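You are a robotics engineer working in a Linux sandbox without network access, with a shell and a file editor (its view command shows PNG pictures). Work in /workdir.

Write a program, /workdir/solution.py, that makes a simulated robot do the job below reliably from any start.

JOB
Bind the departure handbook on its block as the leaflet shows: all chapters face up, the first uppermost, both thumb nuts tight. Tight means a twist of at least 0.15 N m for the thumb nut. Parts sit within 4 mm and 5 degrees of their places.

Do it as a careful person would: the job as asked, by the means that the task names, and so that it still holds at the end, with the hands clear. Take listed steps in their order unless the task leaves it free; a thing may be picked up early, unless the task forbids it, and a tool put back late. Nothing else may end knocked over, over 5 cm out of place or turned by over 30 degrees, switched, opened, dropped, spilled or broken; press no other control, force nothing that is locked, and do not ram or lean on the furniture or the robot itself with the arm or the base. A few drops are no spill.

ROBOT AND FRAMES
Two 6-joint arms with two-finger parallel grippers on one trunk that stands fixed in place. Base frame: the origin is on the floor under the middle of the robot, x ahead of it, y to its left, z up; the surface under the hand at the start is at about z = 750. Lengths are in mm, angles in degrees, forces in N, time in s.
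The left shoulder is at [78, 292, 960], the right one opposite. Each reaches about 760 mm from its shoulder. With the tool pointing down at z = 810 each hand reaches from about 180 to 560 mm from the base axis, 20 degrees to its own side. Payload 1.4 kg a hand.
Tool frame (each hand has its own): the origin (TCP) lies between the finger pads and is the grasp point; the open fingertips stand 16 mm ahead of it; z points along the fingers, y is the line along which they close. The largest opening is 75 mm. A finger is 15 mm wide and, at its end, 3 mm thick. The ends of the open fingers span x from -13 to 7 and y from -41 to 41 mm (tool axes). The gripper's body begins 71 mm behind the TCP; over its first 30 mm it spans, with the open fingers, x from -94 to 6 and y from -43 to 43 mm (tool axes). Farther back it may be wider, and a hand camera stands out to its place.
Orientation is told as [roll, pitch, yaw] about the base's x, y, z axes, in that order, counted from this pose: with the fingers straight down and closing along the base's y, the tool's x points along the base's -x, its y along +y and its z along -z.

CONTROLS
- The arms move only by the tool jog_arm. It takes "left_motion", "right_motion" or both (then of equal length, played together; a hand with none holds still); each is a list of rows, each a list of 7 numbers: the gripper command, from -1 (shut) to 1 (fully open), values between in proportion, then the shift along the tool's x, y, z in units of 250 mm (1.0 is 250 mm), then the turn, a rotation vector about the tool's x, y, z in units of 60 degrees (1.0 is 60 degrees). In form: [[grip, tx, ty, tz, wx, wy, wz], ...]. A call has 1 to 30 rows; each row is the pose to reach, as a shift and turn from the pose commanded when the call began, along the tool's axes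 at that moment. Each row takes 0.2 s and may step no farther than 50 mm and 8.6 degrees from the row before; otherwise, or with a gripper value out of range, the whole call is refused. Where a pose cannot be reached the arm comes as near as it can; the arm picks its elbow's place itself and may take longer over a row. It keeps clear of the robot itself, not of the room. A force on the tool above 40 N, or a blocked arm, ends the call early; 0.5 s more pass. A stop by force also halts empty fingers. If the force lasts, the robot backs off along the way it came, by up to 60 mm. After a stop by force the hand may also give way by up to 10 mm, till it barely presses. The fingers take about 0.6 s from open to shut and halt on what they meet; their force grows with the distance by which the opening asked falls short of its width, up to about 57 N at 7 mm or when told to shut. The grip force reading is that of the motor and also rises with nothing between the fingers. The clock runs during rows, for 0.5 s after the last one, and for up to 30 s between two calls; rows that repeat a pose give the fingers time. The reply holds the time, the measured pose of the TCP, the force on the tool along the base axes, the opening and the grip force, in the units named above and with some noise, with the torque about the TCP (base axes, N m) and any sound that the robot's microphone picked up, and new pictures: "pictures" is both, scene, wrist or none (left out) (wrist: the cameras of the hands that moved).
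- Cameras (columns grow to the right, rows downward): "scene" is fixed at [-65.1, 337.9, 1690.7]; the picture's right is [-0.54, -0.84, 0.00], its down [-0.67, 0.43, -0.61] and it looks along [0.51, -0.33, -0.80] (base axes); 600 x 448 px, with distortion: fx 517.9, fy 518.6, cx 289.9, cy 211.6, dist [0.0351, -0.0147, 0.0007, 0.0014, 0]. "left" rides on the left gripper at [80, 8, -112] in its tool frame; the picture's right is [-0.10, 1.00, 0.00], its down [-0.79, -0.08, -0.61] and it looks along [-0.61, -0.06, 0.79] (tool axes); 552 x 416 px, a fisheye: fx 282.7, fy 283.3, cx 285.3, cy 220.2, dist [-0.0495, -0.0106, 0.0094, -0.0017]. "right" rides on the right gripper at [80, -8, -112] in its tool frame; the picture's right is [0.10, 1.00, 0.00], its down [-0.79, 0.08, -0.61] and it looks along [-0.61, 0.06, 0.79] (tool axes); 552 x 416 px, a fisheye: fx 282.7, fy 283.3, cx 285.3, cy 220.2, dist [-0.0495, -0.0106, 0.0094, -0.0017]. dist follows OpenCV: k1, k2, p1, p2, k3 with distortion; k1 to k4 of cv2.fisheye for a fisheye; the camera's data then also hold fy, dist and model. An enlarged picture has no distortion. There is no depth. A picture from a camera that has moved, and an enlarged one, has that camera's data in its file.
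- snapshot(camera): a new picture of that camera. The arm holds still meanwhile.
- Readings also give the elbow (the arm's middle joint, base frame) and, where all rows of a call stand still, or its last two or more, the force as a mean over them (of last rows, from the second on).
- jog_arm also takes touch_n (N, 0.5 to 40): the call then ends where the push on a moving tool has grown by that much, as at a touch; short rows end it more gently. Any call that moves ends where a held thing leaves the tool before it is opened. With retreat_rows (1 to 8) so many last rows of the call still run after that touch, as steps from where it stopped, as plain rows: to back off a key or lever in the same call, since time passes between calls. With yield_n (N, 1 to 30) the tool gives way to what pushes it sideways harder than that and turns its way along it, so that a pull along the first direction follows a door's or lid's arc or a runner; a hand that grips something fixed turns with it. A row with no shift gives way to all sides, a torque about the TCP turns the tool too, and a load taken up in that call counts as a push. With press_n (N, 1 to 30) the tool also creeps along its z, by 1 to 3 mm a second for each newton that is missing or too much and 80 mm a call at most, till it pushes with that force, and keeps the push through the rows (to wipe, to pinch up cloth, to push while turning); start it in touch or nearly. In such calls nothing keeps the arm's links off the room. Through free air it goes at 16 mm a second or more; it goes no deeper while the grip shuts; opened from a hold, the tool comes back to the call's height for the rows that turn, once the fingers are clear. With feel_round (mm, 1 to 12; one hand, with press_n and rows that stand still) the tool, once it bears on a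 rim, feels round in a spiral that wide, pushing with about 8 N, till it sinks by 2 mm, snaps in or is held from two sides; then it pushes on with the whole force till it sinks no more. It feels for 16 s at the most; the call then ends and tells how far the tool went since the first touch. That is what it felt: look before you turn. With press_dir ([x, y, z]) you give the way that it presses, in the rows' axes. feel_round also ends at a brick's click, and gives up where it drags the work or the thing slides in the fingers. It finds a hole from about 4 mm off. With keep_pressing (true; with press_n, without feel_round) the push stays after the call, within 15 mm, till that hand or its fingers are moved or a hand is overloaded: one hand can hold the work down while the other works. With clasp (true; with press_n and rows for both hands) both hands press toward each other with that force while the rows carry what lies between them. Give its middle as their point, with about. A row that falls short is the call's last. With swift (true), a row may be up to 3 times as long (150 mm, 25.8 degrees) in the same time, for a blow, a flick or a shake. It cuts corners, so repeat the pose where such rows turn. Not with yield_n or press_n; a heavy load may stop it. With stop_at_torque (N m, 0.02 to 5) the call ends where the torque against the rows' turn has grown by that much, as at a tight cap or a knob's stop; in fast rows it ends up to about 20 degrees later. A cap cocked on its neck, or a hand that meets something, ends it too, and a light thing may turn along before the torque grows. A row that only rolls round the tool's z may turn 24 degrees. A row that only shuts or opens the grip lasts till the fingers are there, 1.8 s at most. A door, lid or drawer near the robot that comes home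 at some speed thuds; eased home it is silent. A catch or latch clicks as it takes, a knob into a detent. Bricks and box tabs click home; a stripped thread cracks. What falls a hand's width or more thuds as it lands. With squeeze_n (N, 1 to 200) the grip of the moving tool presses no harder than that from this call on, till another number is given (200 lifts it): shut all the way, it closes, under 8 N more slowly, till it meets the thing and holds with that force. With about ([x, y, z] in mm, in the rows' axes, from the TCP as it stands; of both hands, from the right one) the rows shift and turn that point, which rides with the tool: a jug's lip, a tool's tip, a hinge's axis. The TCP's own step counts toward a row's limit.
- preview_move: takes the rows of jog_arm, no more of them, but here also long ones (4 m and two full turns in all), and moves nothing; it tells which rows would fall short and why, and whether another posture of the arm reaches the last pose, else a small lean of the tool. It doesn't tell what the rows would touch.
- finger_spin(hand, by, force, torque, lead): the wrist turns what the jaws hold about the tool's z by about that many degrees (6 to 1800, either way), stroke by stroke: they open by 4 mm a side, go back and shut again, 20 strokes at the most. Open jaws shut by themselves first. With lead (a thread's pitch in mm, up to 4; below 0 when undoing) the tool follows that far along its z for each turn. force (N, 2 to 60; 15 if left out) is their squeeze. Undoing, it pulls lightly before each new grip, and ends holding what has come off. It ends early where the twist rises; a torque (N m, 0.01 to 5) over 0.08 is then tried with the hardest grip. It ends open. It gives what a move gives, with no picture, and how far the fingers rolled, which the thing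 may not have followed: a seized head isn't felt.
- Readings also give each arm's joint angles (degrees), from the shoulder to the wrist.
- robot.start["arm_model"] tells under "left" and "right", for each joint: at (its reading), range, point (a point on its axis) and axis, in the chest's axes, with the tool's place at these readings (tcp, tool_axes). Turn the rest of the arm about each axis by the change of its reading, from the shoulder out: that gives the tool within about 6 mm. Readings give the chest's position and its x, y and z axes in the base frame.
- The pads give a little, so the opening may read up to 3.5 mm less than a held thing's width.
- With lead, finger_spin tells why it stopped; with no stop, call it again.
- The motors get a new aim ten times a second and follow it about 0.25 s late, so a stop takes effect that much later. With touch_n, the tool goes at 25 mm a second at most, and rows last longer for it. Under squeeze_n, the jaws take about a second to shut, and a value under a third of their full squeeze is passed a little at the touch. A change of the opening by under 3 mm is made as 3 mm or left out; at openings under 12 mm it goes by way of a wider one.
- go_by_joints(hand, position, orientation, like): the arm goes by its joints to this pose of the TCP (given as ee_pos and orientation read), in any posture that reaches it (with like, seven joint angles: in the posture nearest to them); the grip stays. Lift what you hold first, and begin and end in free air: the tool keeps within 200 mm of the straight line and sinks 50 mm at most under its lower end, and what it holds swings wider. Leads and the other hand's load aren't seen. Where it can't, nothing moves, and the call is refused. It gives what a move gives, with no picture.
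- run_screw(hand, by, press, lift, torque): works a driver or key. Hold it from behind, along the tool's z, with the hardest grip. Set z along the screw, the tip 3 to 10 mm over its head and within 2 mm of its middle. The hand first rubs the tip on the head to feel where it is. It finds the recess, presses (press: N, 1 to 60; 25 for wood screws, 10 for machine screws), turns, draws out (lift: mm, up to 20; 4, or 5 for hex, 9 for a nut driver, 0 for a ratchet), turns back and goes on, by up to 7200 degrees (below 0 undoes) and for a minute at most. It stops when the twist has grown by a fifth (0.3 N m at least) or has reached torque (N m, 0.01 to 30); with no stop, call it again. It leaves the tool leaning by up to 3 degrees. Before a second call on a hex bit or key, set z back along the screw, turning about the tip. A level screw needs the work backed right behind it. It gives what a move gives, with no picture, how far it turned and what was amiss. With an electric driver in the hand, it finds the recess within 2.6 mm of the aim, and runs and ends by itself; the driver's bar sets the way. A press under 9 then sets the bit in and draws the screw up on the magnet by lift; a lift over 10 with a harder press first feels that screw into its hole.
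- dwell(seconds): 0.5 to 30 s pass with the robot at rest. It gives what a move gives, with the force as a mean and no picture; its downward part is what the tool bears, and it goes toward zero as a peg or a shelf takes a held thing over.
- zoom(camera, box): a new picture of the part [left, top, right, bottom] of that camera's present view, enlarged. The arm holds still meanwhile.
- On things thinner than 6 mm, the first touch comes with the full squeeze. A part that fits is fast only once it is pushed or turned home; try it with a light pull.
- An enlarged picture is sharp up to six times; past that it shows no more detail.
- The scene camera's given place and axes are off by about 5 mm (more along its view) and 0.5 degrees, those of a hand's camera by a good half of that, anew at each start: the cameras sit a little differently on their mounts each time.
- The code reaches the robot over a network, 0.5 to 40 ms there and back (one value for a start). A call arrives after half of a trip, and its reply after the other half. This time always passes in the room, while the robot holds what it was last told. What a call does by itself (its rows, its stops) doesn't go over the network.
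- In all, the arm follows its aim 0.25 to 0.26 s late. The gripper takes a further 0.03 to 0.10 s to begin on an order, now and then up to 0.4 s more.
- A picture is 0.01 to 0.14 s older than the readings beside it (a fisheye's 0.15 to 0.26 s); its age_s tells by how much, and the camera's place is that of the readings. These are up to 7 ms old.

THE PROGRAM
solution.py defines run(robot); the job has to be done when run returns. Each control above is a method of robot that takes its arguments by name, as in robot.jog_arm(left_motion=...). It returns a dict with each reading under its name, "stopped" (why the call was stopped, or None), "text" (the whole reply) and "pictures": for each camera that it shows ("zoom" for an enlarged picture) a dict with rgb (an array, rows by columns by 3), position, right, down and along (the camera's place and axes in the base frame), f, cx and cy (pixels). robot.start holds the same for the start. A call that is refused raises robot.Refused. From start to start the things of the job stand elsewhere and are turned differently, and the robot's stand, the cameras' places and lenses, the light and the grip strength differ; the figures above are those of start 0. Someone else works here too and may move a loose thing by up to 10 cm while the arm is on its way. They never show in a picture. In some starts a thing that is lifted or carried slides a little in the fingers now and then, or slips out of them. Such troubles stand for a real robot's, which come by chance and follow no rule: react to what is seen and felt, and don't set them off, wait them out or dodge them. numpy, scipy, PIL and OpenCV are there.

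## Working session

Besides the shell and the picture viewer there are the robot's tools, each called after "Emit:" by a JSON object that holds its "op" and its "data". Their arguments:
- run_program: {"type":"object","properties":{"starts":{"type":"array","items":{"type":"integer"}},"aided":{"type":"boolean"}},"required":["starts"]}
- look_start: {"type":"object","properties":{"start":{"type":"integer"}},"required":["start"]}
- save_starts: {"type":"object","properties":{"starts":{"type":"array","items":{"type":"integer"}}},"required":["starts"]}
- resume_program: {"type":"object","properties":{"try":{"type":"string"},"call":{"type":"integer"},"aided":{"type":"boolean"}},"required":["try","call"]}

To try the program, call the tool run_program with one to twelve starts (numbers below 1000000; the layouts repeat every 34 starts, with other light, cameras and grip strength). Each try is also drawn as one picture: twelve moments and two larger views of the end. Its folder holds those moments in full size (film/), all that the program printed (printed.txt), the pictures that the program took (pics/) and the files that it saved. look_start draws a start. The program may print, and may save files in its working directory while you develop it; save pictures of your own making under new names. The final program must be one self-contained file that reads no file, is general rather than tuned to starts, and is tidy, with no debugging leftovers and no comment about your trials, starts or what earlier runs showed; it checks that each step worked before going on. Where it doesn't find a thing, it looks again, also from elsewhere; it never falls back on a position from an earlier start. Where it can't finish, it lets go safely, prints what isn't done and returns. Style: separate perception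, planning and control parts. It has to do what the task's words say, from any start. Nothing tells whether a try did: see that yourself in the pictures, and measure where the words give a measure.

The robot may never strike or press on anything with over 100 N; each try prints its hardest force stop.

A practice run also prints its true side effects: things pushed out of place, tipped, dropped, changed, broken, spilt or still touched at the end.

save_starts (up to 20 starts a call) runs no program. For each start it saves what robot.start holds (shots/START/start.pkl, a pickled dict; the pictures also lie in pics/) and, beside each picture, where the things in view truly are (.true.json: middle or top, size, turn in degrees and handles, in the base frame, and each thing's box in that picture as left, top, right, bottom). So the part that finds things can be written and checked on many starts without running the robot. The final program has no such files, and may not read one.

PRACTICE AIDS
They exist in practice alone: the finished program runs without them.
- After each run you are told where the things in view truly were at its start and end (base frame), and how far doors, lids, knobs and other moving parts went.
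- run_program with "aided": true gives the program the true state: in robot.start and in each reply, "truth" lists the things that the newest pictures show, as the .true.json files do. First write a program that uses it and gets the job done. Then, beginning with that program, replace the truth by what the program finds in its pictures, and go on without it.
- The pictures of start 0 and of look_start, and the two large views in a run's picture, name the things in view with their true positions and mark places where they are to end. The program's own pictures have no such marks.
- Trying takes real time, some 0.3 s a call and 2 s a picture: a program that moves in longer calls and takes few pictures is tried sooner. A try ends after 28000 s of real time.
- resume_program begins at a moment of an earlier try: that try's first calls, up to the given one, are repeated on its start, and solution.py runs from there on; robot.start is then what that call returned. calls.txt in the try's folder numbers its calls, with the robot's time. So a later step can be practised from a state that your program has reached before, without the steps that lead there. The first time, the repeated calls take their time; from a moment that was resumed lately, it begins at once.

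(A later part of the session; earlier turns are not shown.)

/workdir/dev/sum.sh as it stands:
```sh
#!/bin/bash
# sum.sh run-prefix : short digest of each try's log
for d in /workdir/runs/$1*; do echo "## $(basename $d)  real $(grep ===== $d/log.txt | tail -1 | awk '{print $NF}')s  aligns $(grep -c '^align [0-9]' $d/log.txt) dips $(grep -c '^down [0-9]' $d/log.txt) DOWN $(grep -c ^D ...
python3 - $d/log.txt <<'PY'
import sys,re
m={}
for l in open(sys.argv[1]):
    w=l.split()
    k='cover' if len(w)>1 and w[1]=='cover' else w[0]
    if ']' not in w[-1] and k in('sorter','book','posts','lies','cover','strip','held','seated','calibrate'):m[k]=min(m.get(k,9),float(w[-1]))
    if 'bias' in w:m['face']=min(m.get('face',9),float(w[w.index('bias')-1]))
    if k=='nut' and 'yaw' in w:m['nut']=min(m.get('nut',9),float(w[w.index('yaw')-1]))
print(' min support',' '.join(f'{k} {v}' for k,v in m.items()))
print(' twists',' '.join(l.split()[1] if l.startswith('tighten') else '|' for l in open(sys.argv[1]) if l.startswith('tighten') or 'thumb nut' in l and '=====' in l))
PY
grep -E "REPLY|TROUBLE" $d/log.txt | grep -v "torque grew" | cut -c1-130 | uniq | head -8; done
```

Emit:
{"op": "run_program", "data": {"starts": [102,108,110,112,114,115,118,124,125,58,127,60]}}

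```text
start 102: the program ran to its end; ended at 1303 s after 812 calls; force stops 0; side effects: none; picture: runs/038_start102/film.png
truly, at the start (base frame, mm): daily life chapter middle [493.0, -190.0, 835.0], turned 140.0 degrees; enrolment chapter middle [475.0, -71.0, 835.0], turned 129.0 degrees; insurance chapter middle [502.0, -249.0, 835.0], turned 115.0 degrees; bank chapter middle [484.0, -131.0, 835.0], turned 99.0 degrees; housing chapter middle [470.0, -42.0, 835.0], turned 82.0 degrees; flight chapter middle [498.0, -220.0, 835.0], turned 68.0 degrees; visa chapter middle [480.0, -101.0, 835.0], turned 57.0 degrees; front cover middle [489.0, -160.0, 830.0], turned 99.0 degrees; clamping strip middle [477.0, 410.0, 772.0], turned -86.0 degrees; thumb nut middle [512.0, 486.0, 765.0], turned -105.0 degrees; thumb nut middle [564.0, 477.0, 765.0], turned -174.0 degrees; fastener board middle [476.0, 435.0, 760.0], turned -86.0 degrees; back cover middle [458.0, 269.0, 835.0], turned -90.0 degrees; binding block middle [458.0, 270.0, 782.0], turned -90.0 degrees; chapter sorter middle [486.0, -146.0, 778.0], turned -81.0 degrees
truly, at the end (base frame, mm): daily life chapter middle [457.0, 264.0, 815.0], turned -91.0 degrees; enrolment chapter middle [458.0, 265.0, 819.0], turned -91.0 degrees; insurance chapter middle [457.0, 264.0, 823.0], turned -91.0 degrees; bank chapter middle [457.0, 264.0, 827.0], turned -91.0 degrees; housing chapter middle [457.0, 264.0, 831.0], turned -91.0 degrees; flight chapter middle [457.0, 264.0, 835.0], turned -91.0 degrees; visa chapter middle [458.0, 265.0, 839.0], turned -90.0 degrees; front cover middle [457.0, 269.0, 842.0], turned -91.0 degrees; clamping strip middle [459.0, 331.0, 846.0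], turned -91.0 degrees; thumb nut middle [499.0, 331.0, 855.0], turned -179.0 degrees; thumb nut middle [419.0, 332.0, 855.0], turned 122.0 degrees; back cover middle [459.0, 269.0, 835.0], turned -90.0 degrees; binding block middle [458.0, 270.0, 782.0], turned -90.0 degrees; chapter sorter middle [486.0, -146.0, 778.0], turned -81.0 degrees; fastener board middle [476.0, 435.0, 760.0], turned -86.0 degrees
Could not put on the clamping strip at try 1: it does not go onto the post
The handbook is bound.

start 108: the program ran to its end; ended at 904 s after 503 calls; force stops 0; side effects: none; picture: runs/038_start108/film.png
truly, at the start (base frame, mm): daily life chapter middle [492.0, -398.0, 835.0], turned 129.0 degrees; enrolment chapter middle [498.0, -278.0, 835.0], turned 118.0 degrees; insurance chapter middle [489.0, -458.0, 835.0], turned 104.0 degrees; bank chapter middle [495.0, -338.0, 835.0], turned 87.0 degrees; housing chapter middle [499.0, -248.0, 835.0], turned 71.0 degrees; flight chapter middle [491.0, -428.0, 835.0], turned 57.0 degrees; visa chapter middle [496.0, -308.0, 835.0], turned 46.0 degrees; front cover middle [493.0, -368.0, 830.0], turned 87.0 degrees; clamping strip middle [487.0, 230.0, 772.0], turned -89.0 degrees; thumb nut middle [401.0, 270.0, 765.0], turned -116.0 degrees; thumb nut middle [571.0, 310.0, 765.0], turned -131.0 degrees; fastener board middle [487.0, 255.0, 760.0], turned -89.0 degrees; back cover middle [458.0, 69.0, 835.0], turned -90.0 degrees; binding block middle [458.0, 70.0, 782.0], turned -90.0 degrees; chapter sorter middle [494.0, -354.0, 778.0], turned -93.0 degrees
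truly, at the end (base frame, mm): daily life chapter middle [456.0, 63.0, 815.0], turned -91.0 degrees; enrolment chapter middle [456.0, 63.0, 819.0], turned -91.0 degrees; insurance chapter middle [456.0, 64.0, 823.0], turned -91.0 degrees; bank chapter middle [456.0, 63.0, 827.0], turned -91.0 degrees; housing chapter middle [456.0, 64.0, 831.0], turned -91.0 degrees; flight chapter middle [456.0, 64.0, 835.0], turned -91.0 degrees; visa chapter middle [456.0, 64.0, 839.0], turned -91.0 degrees; front cover middle [456.0, 69.0, 842.0], turned -92.0 degrees; clamping strip middle [459.0, 131.0, 846.0], turned -91.0 degrees; thumb nut middle [418.0, 131.0, 855.0], turned 160.0 degrees; thumb nut middle [498.0, 131.0, 855.0], turned 122.0 degrees; back cover middle [458.0, 69.0, 835.0], turned -90.0 degrees; binding block middle [458.0, 70.0, 782.0], turned -90.0 degrees; chapter sorter middle [494.0, -353.0, 778.0], turned -93.0 degrees; fastener board middle [487.0, 255.0, 760.0], turned -89.0 degrees
The handbook is bound.

start 110: the program ran to its end; ended at 925 s after 513 calls; force stops 0; side effects: none; picture: runs/038_start110/film.png
truly, at the start (base frame, mm): daily life chapter middle [442.0, -396.0, 835.0], turned 124.0 degrees; enrolment chapter middle [458.0, -277.0, 835.0], turned 113.0 degrees; insurance chapter middle [434.0, -455.0, 835.0], turned 99.0 degrees; bank chapter middle [450.0, -336.0, 835.0], turned 82.0 degrees; housing chapter middle [462.0, -247.0, 835.0], turned 66.0 degrees; flight chapter middle [438.0, -425.0, 835.0], turned 51.0 degrees; visa chapter middle [454.0, -306.0, 835.0], turned 40.0 degrees; front cover middle [446.0, -366.0, 830.0], turned 82.0 degrees; clamping strip middle [442.0, 200.0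, 772.0], turned -91.0 degrees; thumb nut middle [508.0, 329.0, 757.0], turned 68.0 degrees; thumb nut middle [398.0, 266.0, 765.0], turned 72.0 degrees; fastener board middle [443.0, 225.0, 760.0], turned -91.0 degrees; back cover middle [458.0, 69.0, 835.0], turned -90.0 degrees; binding block middle [458.0, 70.0, 782.0], turned -90.0 degrees; chapter sorter middle [448.0, -351.0, 778.0], turned -98.0 degrees
truly, at the end (base frame, mm): daily life chapter middle [456.0, 64.0, 815.0], turned -91.0 degrees; enrolment chapter middle [456.0, 63.0, 819.0], turned -91.0 degrees; insurance chapter middle [456.0, 63.0, 823.0], turned -91.0 degrees; bank chapter middle [456.0, 63.0, 827.0], turned -91.0 degrees; housing chapter middle [456.0, 63.0, 831.0], turned -91.0 degrees; flight chapter middle [456.0, 64.0, 835.0], turned -91.0 degrees; visa chapter middle [456.0, 64.0, 839.0], turned -91.0 degrees; front cover middle [456.0, 68.0, 842.0], turned -91.0 degrees; clamping strip middle [458.0, 131.0, 846.0], turned -91.0 degrees; thumb nut middle [418.0, 131.0, 855.0], turned 14.0 degrees; thumb nut middle [498.0, 131.0, 855.0], turned -15.0 degrees; back cover middle [458.0, 69.0, 835.0], turned -90.0 degrees; chapter sorter middle [448.0, -351.0, 778.0], turned -98.0 degrees; binding block middle [458.0, 70.0, 782.0], turned -90.0 degrees; fastener board middle [443.0, 225.0, 760.0], turned -91.0 degrees
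The handbook is bound.

start 112: the program ran to its end; ended at 979 s after 546 calls; force stops 0; side effects: none; picture: runs/038_start112/film.png
truly, at the start (base frame, mm): daily life chapter middle [445.0, -386.0, 835.0], turned 122.0 degrees; enrolment chapter middle [465.0, -268.0, 835.0], turned 111.0 degrees; insurance chapter middle [435.0, -445.0, 835.0], turned 97.0 degrees; bank chapter middle [455.0, -327.0, 835.0], turned 80.0 degrees; housing chapter middle [470.0, -238.0, 835.0], turned 64.0 degrees; flight chapter middle [440.0, -416.0, 835.0], turned 50.0 degrees; visa chapter middle [460.0, -297.0, 835.0], turned 39.0 degrees; front cover middle [450.0, -356.0, 830.0], turned 80.0 degrees; clamping strip middle [460.0, 245.0, 772.0], turned -96.0 degrees; thumb nut middle [546.0, 297.0, 765.0], turned 21.0 degrees; thumb nut middle [403.0, 330.0, 765.0], turned -24.0 degrees; fastener board middle [463.0, 269.0, 760.0], turned -96.0 degrees; back cover middle [458.0, 69.0, 835.0], turned -90.0 degrees; binding block middle [458.0, 70.0, 782.0], turned -90.0 degrees; chapter sorter middle [452.0, -342.0, 778.0], turned -100.0 degrees
truly, at the end (base frame, mm): daily life chapter middle [456.0, 63.0, 815.0], turned -91.0 degrees; enrolment chapter middle [456.0, 63.0, 819.0], turned -91.0 degrees; insurance chapter middle [456.0, 64.0, 823.0], turned -91.0 degrees; bank chapter middle [456.0, 63.0, 827.0], turned -91.0 degrees; housing chapter middle [456.0, 63.0, 831.0], turned -91.0 degrees; flight chapter middle [456.0, 64.0, 835.0], turned -91.0 degrees; visa chapter middle [456.0, 63.0, 839.0], turned -91.0 degrees; front cover middle [456.0, 69.0, 842.0], turned -92.0 degrees; clamping strip middle [458.0, 130.0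, 846.0], turned -90.0 degrees; thumb nut middle [418.0, 131.0, 855.0], turned -47.0 degrees; thumb nut middle [498.0, 130.0, 855.0], turned -105.0 degrees; back cover middle [458.0, 69.0, 835.0], turned -90.0 degrees; binding block middle [458.0, 70.0, 782.0], turned -90.0 degrees; chapter sorter middle [452.0, -342.0, 778.0], turned -100.0 degrees; fastener board middle [463.0, 269.0, 760.0], turned -96.0 degrees
The handbook is bound.

start 114: the program ran to its end; ended at 875 s after 489 calls; force stops 0; side effects: none; picture: runs/038_start114/film.png
truly, at the start (base frame, mm): daily life chapter middle [423.0, -239.0, 835.0], turned 138.0 degrees; enrolment chapter middle [410.0, -120.0, 835.0], turned 127.0 degrees; insurance chapter middle [429.0, -299.0, 835.0], turned 113.0 degrees; bank chapter middle [416.0, -180.0, 835.0], turned 96.0 degrees; housing chapter middle [406.0, -90.0, 835.0], turned 80.0 degrees; flight chapter middle [426.0, -269.0, 835.0], turned 66.0 degrees; visa chapter middle [413.0, -150.0, 835.0], turned 55.0 degrees; front cover middle [420.0, -210.0, 830.0], turned 96.0 degrees; clamping strip middle [445.0, 393.0, 772.0], turned -100.0 degrees; thumb nut middle [379.0, 465.0, 765.0], turned 90.0 degrees; thumb nut middle [468.0, 467.0, 765.0], turned -50.0 degrees; back cover middle [408.0, 219.0, 835.0], turned -90.0 degrees; binding block middle [408.0, 220.0, 782.0], turned -90.0 degrees; chapter sorter middle [418.0, -195.0, 778.0], turned -84.0 degrees; fastener board middle [449.0, 417.0, 760.0], turned -100.0 degrees
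truly, at the end (base frame, mm): daily life chapter middle [407.0, 214.0, 815.0], turned -91.0 degrees; enrolment chapter middle [407.0, 214.0, 819.0], turned -91.0 degrees; insurance chapter middle [407.0, 214.0, 823.0], turned -91.0 degrees; bank chapter middle [407.0, 214.0, 827.0], turned -91.0 degrees; housing chapter middle [407.0, 214.0, 831.0], turned -91.0 degrees; flight chapter middle [407.0, 214.0, 835.0], turned -91.0 degrees; visa chapter middle [406.0, 213.0, 839.0], turned -91.0 degrees; front cover middle [406.0, 219.0, 842.0], turned -91.0 degrees; clamping strip middle [409.0, 281.0, 846.0], turned -91.0 degrees; thumb nut middle [449.0, 281.0, 855.0], turned 43.0 degrees; thumb nut middle [369.0, 281.0, 855.0], turned -63.0 degrees; back cover middle [408.0, 219.0, 835.0], turned -90.0 degrees; binding block middle [408.0, 220.0, 782.0], turned -90.0 degrees; chapter sorter middle [418.0, -195.0, 778.0], turned -84.0 degrees; fastener board middle [449.0, 417.0, 760.0], turned -100.0 degrees
The handbook is bound.

start 115: the program ran to its end; ended at 1060 s after 627 calls; force stops 0; side effects: none; picture: runs/038_start115/film.png
truly, at the start (base frame, mm): daily life chapter middle [470.0, -342.0, 835.0], turned 126.0 degrees; enrolment chapter middle [483.0, -223.0, 835.0], turned 115.0 degrees; insurance chapter middle [464.0, -402.0, 835.0], turned 100.0 degrees; bank chapter middle [477.0, -283.0, 835.0], turned 84.0 degrees; housing chapter middle [486.0, -193.0, 835.0], turned 67.0 degrees; flight chapter middle [467.0, -372.0, 835.0], turned 53.0 degrees; visa chapter middle [480.0, -253.0, 835.0], turned 42.0 degrees; front cover middle [474.0, -313.0, 830.0], turned 84.0 degrees; clamping strip middle [514.0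, 277.0, 772.0], turned -90.0 degrees; thumb nut middle [551.0, 323.0, 765.0], turned -21.0 degrees; thumb nut middle [518.0, 378.0, 757.0], turned -151.0 degrees; back cover middle [458.0, 119.0, 835.0], turned -90.0 degrees; binding block middle [458.0, 120.0, 782.0], turned -90.0 degrees; chapter sorter middle [475.0, -298.0, 778.0], turned -96.0 degrees; fastener board middle [515.0, 302.0, 760.0], turned -90.0 degrees
truly, at the end (base frame, mm): daily life chapter middle [457.0, 114.0, 815.0], turned -91.0 degrees; enrolment chapter middle [456.0, 113.0, 819.0], turned -91.0 degrees; insurance chapter middle [457.0, 113.0, 823.0], turned -91.0 degrees; bank chapter middle [457.0, 113.0, 827.0], turned -91.0 degrees; housing chapter middle [457.0, 114.0, 831.0], turned -91.0 degrees; flight chapter middle [456.0, 113.0, 835.0], turned -91.0 degrees; visa chapter middle [456.0, 113.0, 839.0], turned -91.0 degrees; front cover middle [456.0, 119.0, 842.0], turned -91.0 degrees; clamping strip middle [459.0, 181.0, 846.0], turned -91.0 degrees; thumb nut middle [419.0, 181.0, 855.0], turned -77.0 degrees; thumb nut middle [499.0, 180.0, 855.0], turned 106.0 degrees; back cover middle [458.0, 119.0, 835.0], turned -90.0 degrees; binding block middle [458.0, 120.0, 782.0], turned -90.0 degrees; chapter sorter middle [475.0, -298.0, 778.0], turned -96.0 degrees; fastener board middle [515.0, 302.0, 760.0], turned -90.0 degrees
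The handbook is bound.

start 118: the program ran to its end; ended at 1070 s after 603 calls; force stops 0; side effects: none; picture: runs/038_start118/film.png
truly, at the start (base frame, mm): daily life chapter middle [487.0, -287.0, 835.0], turned 134.0 degrees; enrolment chapter middle [482.0, -167.0, 835.0], turned 123.0 degrees; insurance chapter middle [490.0, -347.0, 835.0], turned 109.0 degrees; bank chapter middle [485.0, -227.0, 835.0], turned 93.0 degrees; housing chapter middle [480.0, -137.0, 835.0], turned 76.0 degrees; flight chapter middle [489.0, -317.0, 835.0], turned 62.0 degrees; visa chapter middle [483.0, -197.0, 835.0], turned 51.0 degrees; front cover middle [486.0, -257.0, 830.0], turned 93.0 degrees; clamping strip middle [455.0, 336.0, 772.0], turned -108.0 degrees; thumb nut middle [370.0, 419.0, 763.0], turned 48.0 degrees; thumb nut middle [438.0, 430.0, 763.0], turned 24.0 degrees; back cover middle [458.0, 169.0, 835.0], turned -90.0 degrees; binding block middle [458.0, 170.0, 782.0], turned -90.0 degrees; chapter sorter middle [485.0, -243.0, 778.0], turned -87.0 degrees; fastener board middle [463.0, 359.0, 760.0], turned -108.0 degrees
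truly, at the end (base frame, mm): daily life chapter middle [456.0, 164.0, 815.0], turned -91.0 degrees; enrolment chapter middle [456.0, 163.0, 819.0], turned -91.0 degrees; insurance chapter middle [456.0, 163.0, 823.0], turned -91.0 degrees; bank chapter middle [456.0, 164.0, 827.0], turned -91.0 degrees; housing chapter middle [456.0, 164.0, 831.0], turned -91.0 degrees; flight chapter middle [457.0, 164.0, 835.0], turned -91.0 degrees; visa chapter middle [456.0, 164.0, 839.0], turned -91.0 degrees; front cover middle [456.0, 169.0, 842.0], turned -91.0 degrees; clamping strip middle [459.0, 231.0, 846.0], turned -91.0 degrees; thumb nut middle [499.0, 230.0, 855.0], turned 56.0 degrees; thumb nut middle [419.0, 231.0, 855.0], turned -18.0 degrees; back cover middle [458.0, 169.0, 835.0], turned -90.0 degrees; binding block middle [458.0, 170.0, 782.0], turned -90.0 degrees; chapter sorter middle [485.0, -243.0, 778.0], turned -87.0 degrees; fastener board middle [463.0, 359.0, 760.0], turned -108.0 degrees
The handbook is bound.

start 124: the program ran to its end; ended at 928 s after 520 calls; force stops 0; side effects: none; picture: runs/038_start124/film.png
truly, at the start (base frame, mm): daily life chapter middle [437.0, -293.0, 835.0], turned 132.0 degrees; enrolment chapter middle [436.0, -173.0, 835.0], turned 121.0 degrees; insurance chapter middle [438.0, -353.0, 835.0], turned 107.0 degrees; bank chapter middle [436.0, -233.0, 835.0], turned 91.0 degrees; housing chapter middle [435.0, -143.0, 835.0], turned 74.0 degrees; flight chapter middle [437.0, -323.0, 835.0], turned 60.0 degrees; visa chapter middle [436.0, -203.0, 835.0], turned 49.0 degrees; front cover middle [437.0, -263.0, 830.0], turned 91.0 degrees; clamping strip middle [453.0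, 324.0, 772.0], turned -93.0 degrees; thumb nut middle [353.0, 427.0, 757.0], turned 63.0 degrees; thumb nut middle [435.0, 391.0, 765.0], turned 105.0 degrees; back cover middle [458.0, 169.0, 835.0], turned -90.0 degrees; binding block middle [458.0, 170.0, 782.0], turned -90.0 degrees; chapter sorter middle [436.0, -249.0, 778.0], turned -89.0 degrees; fastener board middle [455.0, 349.0, 760.0], turned -93.0 degrees
truly, at the end (base frame, mm): daily life chapter middle [457.0, 163.0, 815.0], turned -91.0 degrees; enrolment chapter middle [456.0, 164.0, 819.0], turned -91.0 degrees; insurance chapter middle [456.0, 164.0, 823.0], turned -91.0 degrees; bank chapter middle [456.0, 164.0, 827.0], turned -91.0 degrees; housing chapter middle [456.0, 164.0, 831.0], turned -91.0 degrees; flight chapter middle [457.0, 164.0, 835.0], turned -91.0 degrees; visa chapter middle [456.0, 163.0, 839.0], turned -91.0 degrees; front cover middle [457.0, 169.0, 842.0], turned -91.0 degrees; clamping strip middle [459.0, 231.0, 846.0], turned -90.0 degrees; thumb nut middle [499.0, 231.0, 855.0], turned -42.0 degrees; thumb nut middle [419.0, 231.0, 855.0], turned 72.0 degrees; back cover middle [458.0, 169.0, 835.0], turned -90.0 degrees; binding block middle [458.0, 170.0, 782.0], turned -90.0 degrees; chapter sorter middle [436.0, -249.0, 778.0], turned -89.0 degrees; fastener board middle [455.0, 349.0, 760.0], turned -93.0 degrees
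The handbook is bound.

start 125: the program ran to its end; ended at 901 s after 505 calls; force stops 0; side effects: none; picture: runs/038_start125/film.png
truly, at the start (base frame, mm): daily life chapter middle [498.0, -293.0, 835.0], turned 133.0 degrees; enrolment chapter middle [497.0, -173.0, 835.0], turned 122.0 degrees; insurance chapter middle [499.0, -353.0, 835.0], turned 107.0 degrees; bank chapter middle [498.0, -233.0, 835.0], turned 91.0 degrees; housing chapter middle [496.0, -143.0, 835.0], turned 74.0 degrees; flight chapter middle [499.0, -323.0, 835.0], turned 60.0 degrees; visa chapter middle [497.0, -203.0, 835.0], turned 49.0 degrees; front cover middle [498.0, -263.0, 830.0], turned 91.0 degrees; clamping strip middle [508.0, 336.0, 772.0], turned -88.0 degrees; thumb nut middle [432.0, 373.0, 765.0], turned 40.0 degrees; thumb nut middle [546.0, 417.0, 765.0], turned -103.0 degrees; back cover middle [458.0, 169.0, 835.0], turned -90.0 degrees; binding block middle [458.0, 170.0, 782.0], turned -90.0 degrees; chapter sorter middle [498.0, -248.0, 778.0], turned -89.0 degrees; fastener board middle [507.0, 361.0, 760.0], turned -88.0 degrees
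truly, at the end (base frame, mm): daily life chapter middle [456.0, 163.0, 815.0], turned -91.0 degrees; enrolment chapter middle [456.0, 163.0, 819.0], turned -91.0 degrees; insurance chapter middle [456.0, 164.0, 823.0], turned -91.0 degrees; bank chapter middle [456.0, 164.0, 827.0], turned -91.0 degrees; housing chapter middle [456.0, 163.0, 831.0], turned -91.0 degrees; flight chapter middle [456.0, 164.0, 835.0], turned -91.0 degrees; visa chapter middle [456.0, 163.0, 839.0], turned -91.0 degrees; front cover middle [456.0, 169.0, 842.0], turned -91.0 degrees; clamping strip middle [459.0, 231.0, 846.0], turned -91.0 degrees; thumb nut middle [418.0, 231.0, 855.0], turned -28.0 degrees; thumb nut middle [498.0, 231.0, 855.0], turned 175.0 degrees; back cover middle [458.0, 169.0, 835.0], turned -90.0 degrees; binding block middle [458.0, 170.0, 782.0], turned -90.0 degrees; chapter sorter middle [498.0, -248.0, 778.0], turned -89.0 degrees; fastener board middle [507.0, 361.0, 760.0], turned -88.0 degrees
The handbook is bound.

start 58: the program ran to its end; ended at 1229 s after 810 calls; force stops 0; side effects: none; picture: runs/038_start58/film.png
truly, at the start (base frame, mm): daily life chapter middle [471.0, -344.0, 835.0], turned 125.0 degrees; enrolment chapter middle [485.0, -225.0, 835.0], turned 114.0 degrees; insurance chapter middle [464.0, -403.0, 835.0], turned 100.0 degrees; bank chapter middle [478.0, -284.0, 835.0], turned 83.0 degrees; housing chapter middle [489.0, -195.0, 835.0], turned 66.0 degrees; flight chapter middle [467.0, -374.0, 835.0], turned 52.0 degrees; visa chapter middle [482.0, -254.0, 835.0], turned 41.0 degrees; front cover middle [474.0, -314.0, 830.0], turned 83.0 degrees; clamping strip middle [481.0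, 319.0, 772.0], turned -87.0 degrees; thumb nut middle [438.0, 244.0, 757.0], turned 152.0 degrees; thumb nut middle [385.0, 366.0, 765.0], turned -124.0 degrees; back cover middle [458.0, 119.0, 835.0], turned -90.0 degrees; binding block middle [458.0, 120.0, 782.0], turned -90.0 degrees; chapter sorter middle [476.0, -300.0, 778.0], turned -97.0 degrees; fastener board middle [480.0, 344.0, 760.0], turned -87.0 degrees
truly, at the end (base frame, mm): daily life chapter middle [456.0, 114.0, 815.0], turned -91.0 degrees; enrolment chapter middle [456.0, 114.0, 819.0], turned -91.0 degrees; insurance chapter middle [456.0, 114.0, 823.0], turned -91.0 degrees; bank chapter middle [456.0, 114.0, 827.0], turned -91.0 degrees; housing chapter middle [456.0, 114.0, 831.0], turned -91.0 degrees; flight chapter middle [456.0, 114.0, 835.0], turned -91.0 degrees; visa chapter middle [457.0, 115.0, 839.0], turned -90.0 degrees; front cover middle [456.0, 119.0, 842.0], turned -91.0 degrees; clamping strip middle [459.0, 181.0, 846.0], turned -90.0 degrees; thumb nut middle [498.0, 181.0, 855.0], turned 34.0 degrees; thumb nut middle [418.0, 181.0, 855.0], turned 162.0 degrees; back cover middle [458.0, 119.0, 835.0], turned -90.0 degrees; binding block middle [458.0, 120.0, 782.0], turned -90.0 degrees; chapter sorter middle [476.0, -300.0, 778.0], turned -97.0 degrees; fastener board middle [480.0, 344.0, 760.0], turned -87.0 degrees
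Could not put on the insurance chapter at try 1: the insurance chapter does not go onto the posts
Could not screw on the near thumb nut at try 1: the left arm was stopped: stopped in row 14 (left hand): the held thing left the tool; the commanded pose is now the measured one
The handbook is bound.

start 127: the program ran to its end; ended at 954 s after 547 calls; force stops 0; side effects: none; picture: runs/038_start127/film.png
truly, at the start (base frame, mm): daily life chapter middle [463.0, -336.0, 835.0], turned 146.0 degrees; enrolment chapter middle [434.0, -219.0, 835.0], turned 135.0 degrees; insurance chapter middle [478.0, -394.0, 835.0], turned 121.0 degrees; bank chapter middle [448.0, -278.0, 835.0], turned 104.0 degrees; housing chapter middle [426.0, -190.0, 835.0], turned 88.0 degrees; flight chapter middle [471.0, -365.0, 835.0], turned 74.0 degrees; visa chapter middle [441.0, -249.0, 835.0], turned 63.0 degrees; front cover middle [456.0, -307.0, 830.0], turned 104.0 degrees; clamping strip middle [444.0, 295.0, 772.0], turned -100.0 degrees; thumb nut middle [483.0, 364.0, 765.0], turned -169.0 degrees; thumb nut middle [572.0, 362.0, 757.0], turned -114.0 degrees; fastener board middle [449.0, 320.0, 760.0], turned -100.0 degrees; back cover middle [458.0, 119.0, 835.0], turned -90.0 degrees; binding block middle [458.0, 120.0, 782.0], turned -90.0 degrees; chapter sorter middle [452.0, -293.0, 778.0], turned -76.0 degrees
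truly, at the end (base frame, mm): daily life chapter middle [457.0, 114.0, 815.0], turned -91.0 degrees; enrolment chapter middle [456.0, 114.0, 819.0], turned -91.0 degrees; insurance chapter middle [457.0, 114.0, 823.0], turned -91.0 degrees; bank chapter middle [457.0, 114.0, 827.0], turned -91.0 degrees; housing chapter middle [457.0, 114.0, 831.0], turned -91.0 degrees; flight chapter middle [457.0, 114.0, 835.0], turned -91.0 degrees; visa chapter middle [456.0, 114.0, 839.0], turned -91.0 degrees; front cover middle [456.0, 119.0, 842.0], turned -91.0 degrees; clamping strip middle [459.0, 181.0, 846.0], turned -91.0 degrees; thumb nut middle [419.0, 181.0, 855.0], turned -167.0 degrees; thumb nut middle [499.0, 181.0, 855.0], turned -131.0 degrees; back cover middle [458.0, 119.0, 835.0], turned -90.0 degrees; binding block middle [458.0, 120.0, 782.0], turned -90.0 degrees; chapter sorter middle [452.0, -293.0, 778.0], turned -76.0 degrees; fastener board middle [449.0, 320.0, 760.0], turned -100.0 degrees
The handbook is bound.

start 60: the program ran to its end; ended at 1184 s after 702 calls; force stops 0; side effects: none; picture: runs/038_start60/film.png
truly, at the start (base frame, mm): daily life chapter middle [467.0, -238.0, 835.0], turned 138.0 degrees; enrolment chapter middle [454.0, -119.0, 835.0], turned 127.0 degrees; insurance chapter middle [473.0, -298.0, 835.0], turned 113.0 degrees; bank chapter middle [460.0, -178.0, 835.0], turned 96.0 degrees; housing chapter middle [451.0, -89.0, 835.0], turned 79.0 degrees; flight chapter middle [470.0, -268.0, 835.0], turned 65.0 degrees; visa chapter middle [457.0, -149.0, 835.0], turned 54.0 degrees; front cover middle [463.0, -208.0, 830.0], turned 96.0 degrees; clamping strip middle [465.0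, 429.0, 772.0], turned -107.0 degrees; thumb nut middle [498.0, 340.0, 757.0], turned -127.0 degrees; thumb nut middle [548.0, 457.0, 765.0], turned 74.0 degrees; back cover middle [458.0, 219.0, 835.0], turned -90.0 degrees; binding block middle [458.0, 220.0, 782.0], turned -90.0 degrees; chapter sorter middle [462.0, -194.0, 778.0], turned -84.0 degrees; fastener board middle [472.0, 453.0, 760.0], turned -107.0 degrees
truly, at the end (base frame, mm): daily life chapter middle [455.0, 214.0, 815.0], turned -92.0 degrees; enrolment chapter middle [456.0, 214.0, 819.0], turned -91.0 degrees; insurance chapter middle [456.0, 214.0, 823.0], turned -92.0 degrees; bank chapter middle [456.0, 214.0, 827.0], turned -92.0 degrees; housing chapter middle [456.0, 214.0, 831.0], turned -91.0 degrees; flight chapter middle [455.0, 214.0, 835.0], turned -92.0 degrees; visa chapter middle [455.0, 214.0, 839.0], turned -92.0 degrees; front cover middle [456.0, 219.0, 842.0], turned -92.0 degrees; clamping strip middle [459.0, 281.0, 846.0], turned -90.0 degrees; thumb nut middle [418.0, 282.0, 855.0], turned -171.0 degrees; thumb nut middle [498.0, 281.0, 855.0], turned -60.0 degrees; back cover middle [458.0, 219.0, 835.0], turned -91.0 degrees; binding block middle [458.0, 220.0, 782.0], turned -90.0 degrees; chapter sorter middle [462.0, -194.0, 778.0], turned -84.0 degrees; fastener board middle [472.0, 453.0, 760.0], turned -107.0 degrees
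Could not put on the flight chapter at try 1: the right arm was stopped: stopped in row 5 (right hand): the held thing left the tool; the commanded pose is now the measured one
Could not put on the clamping strip at try 1: the left arm was stopped: stopped in row 11 (left hand): the held thing left the tool; the commanded pose is now the measured one
Could not screw on the near thumb nut at try 1: the thumb nut does not sit square in the fingers
The handbook is bound.
```

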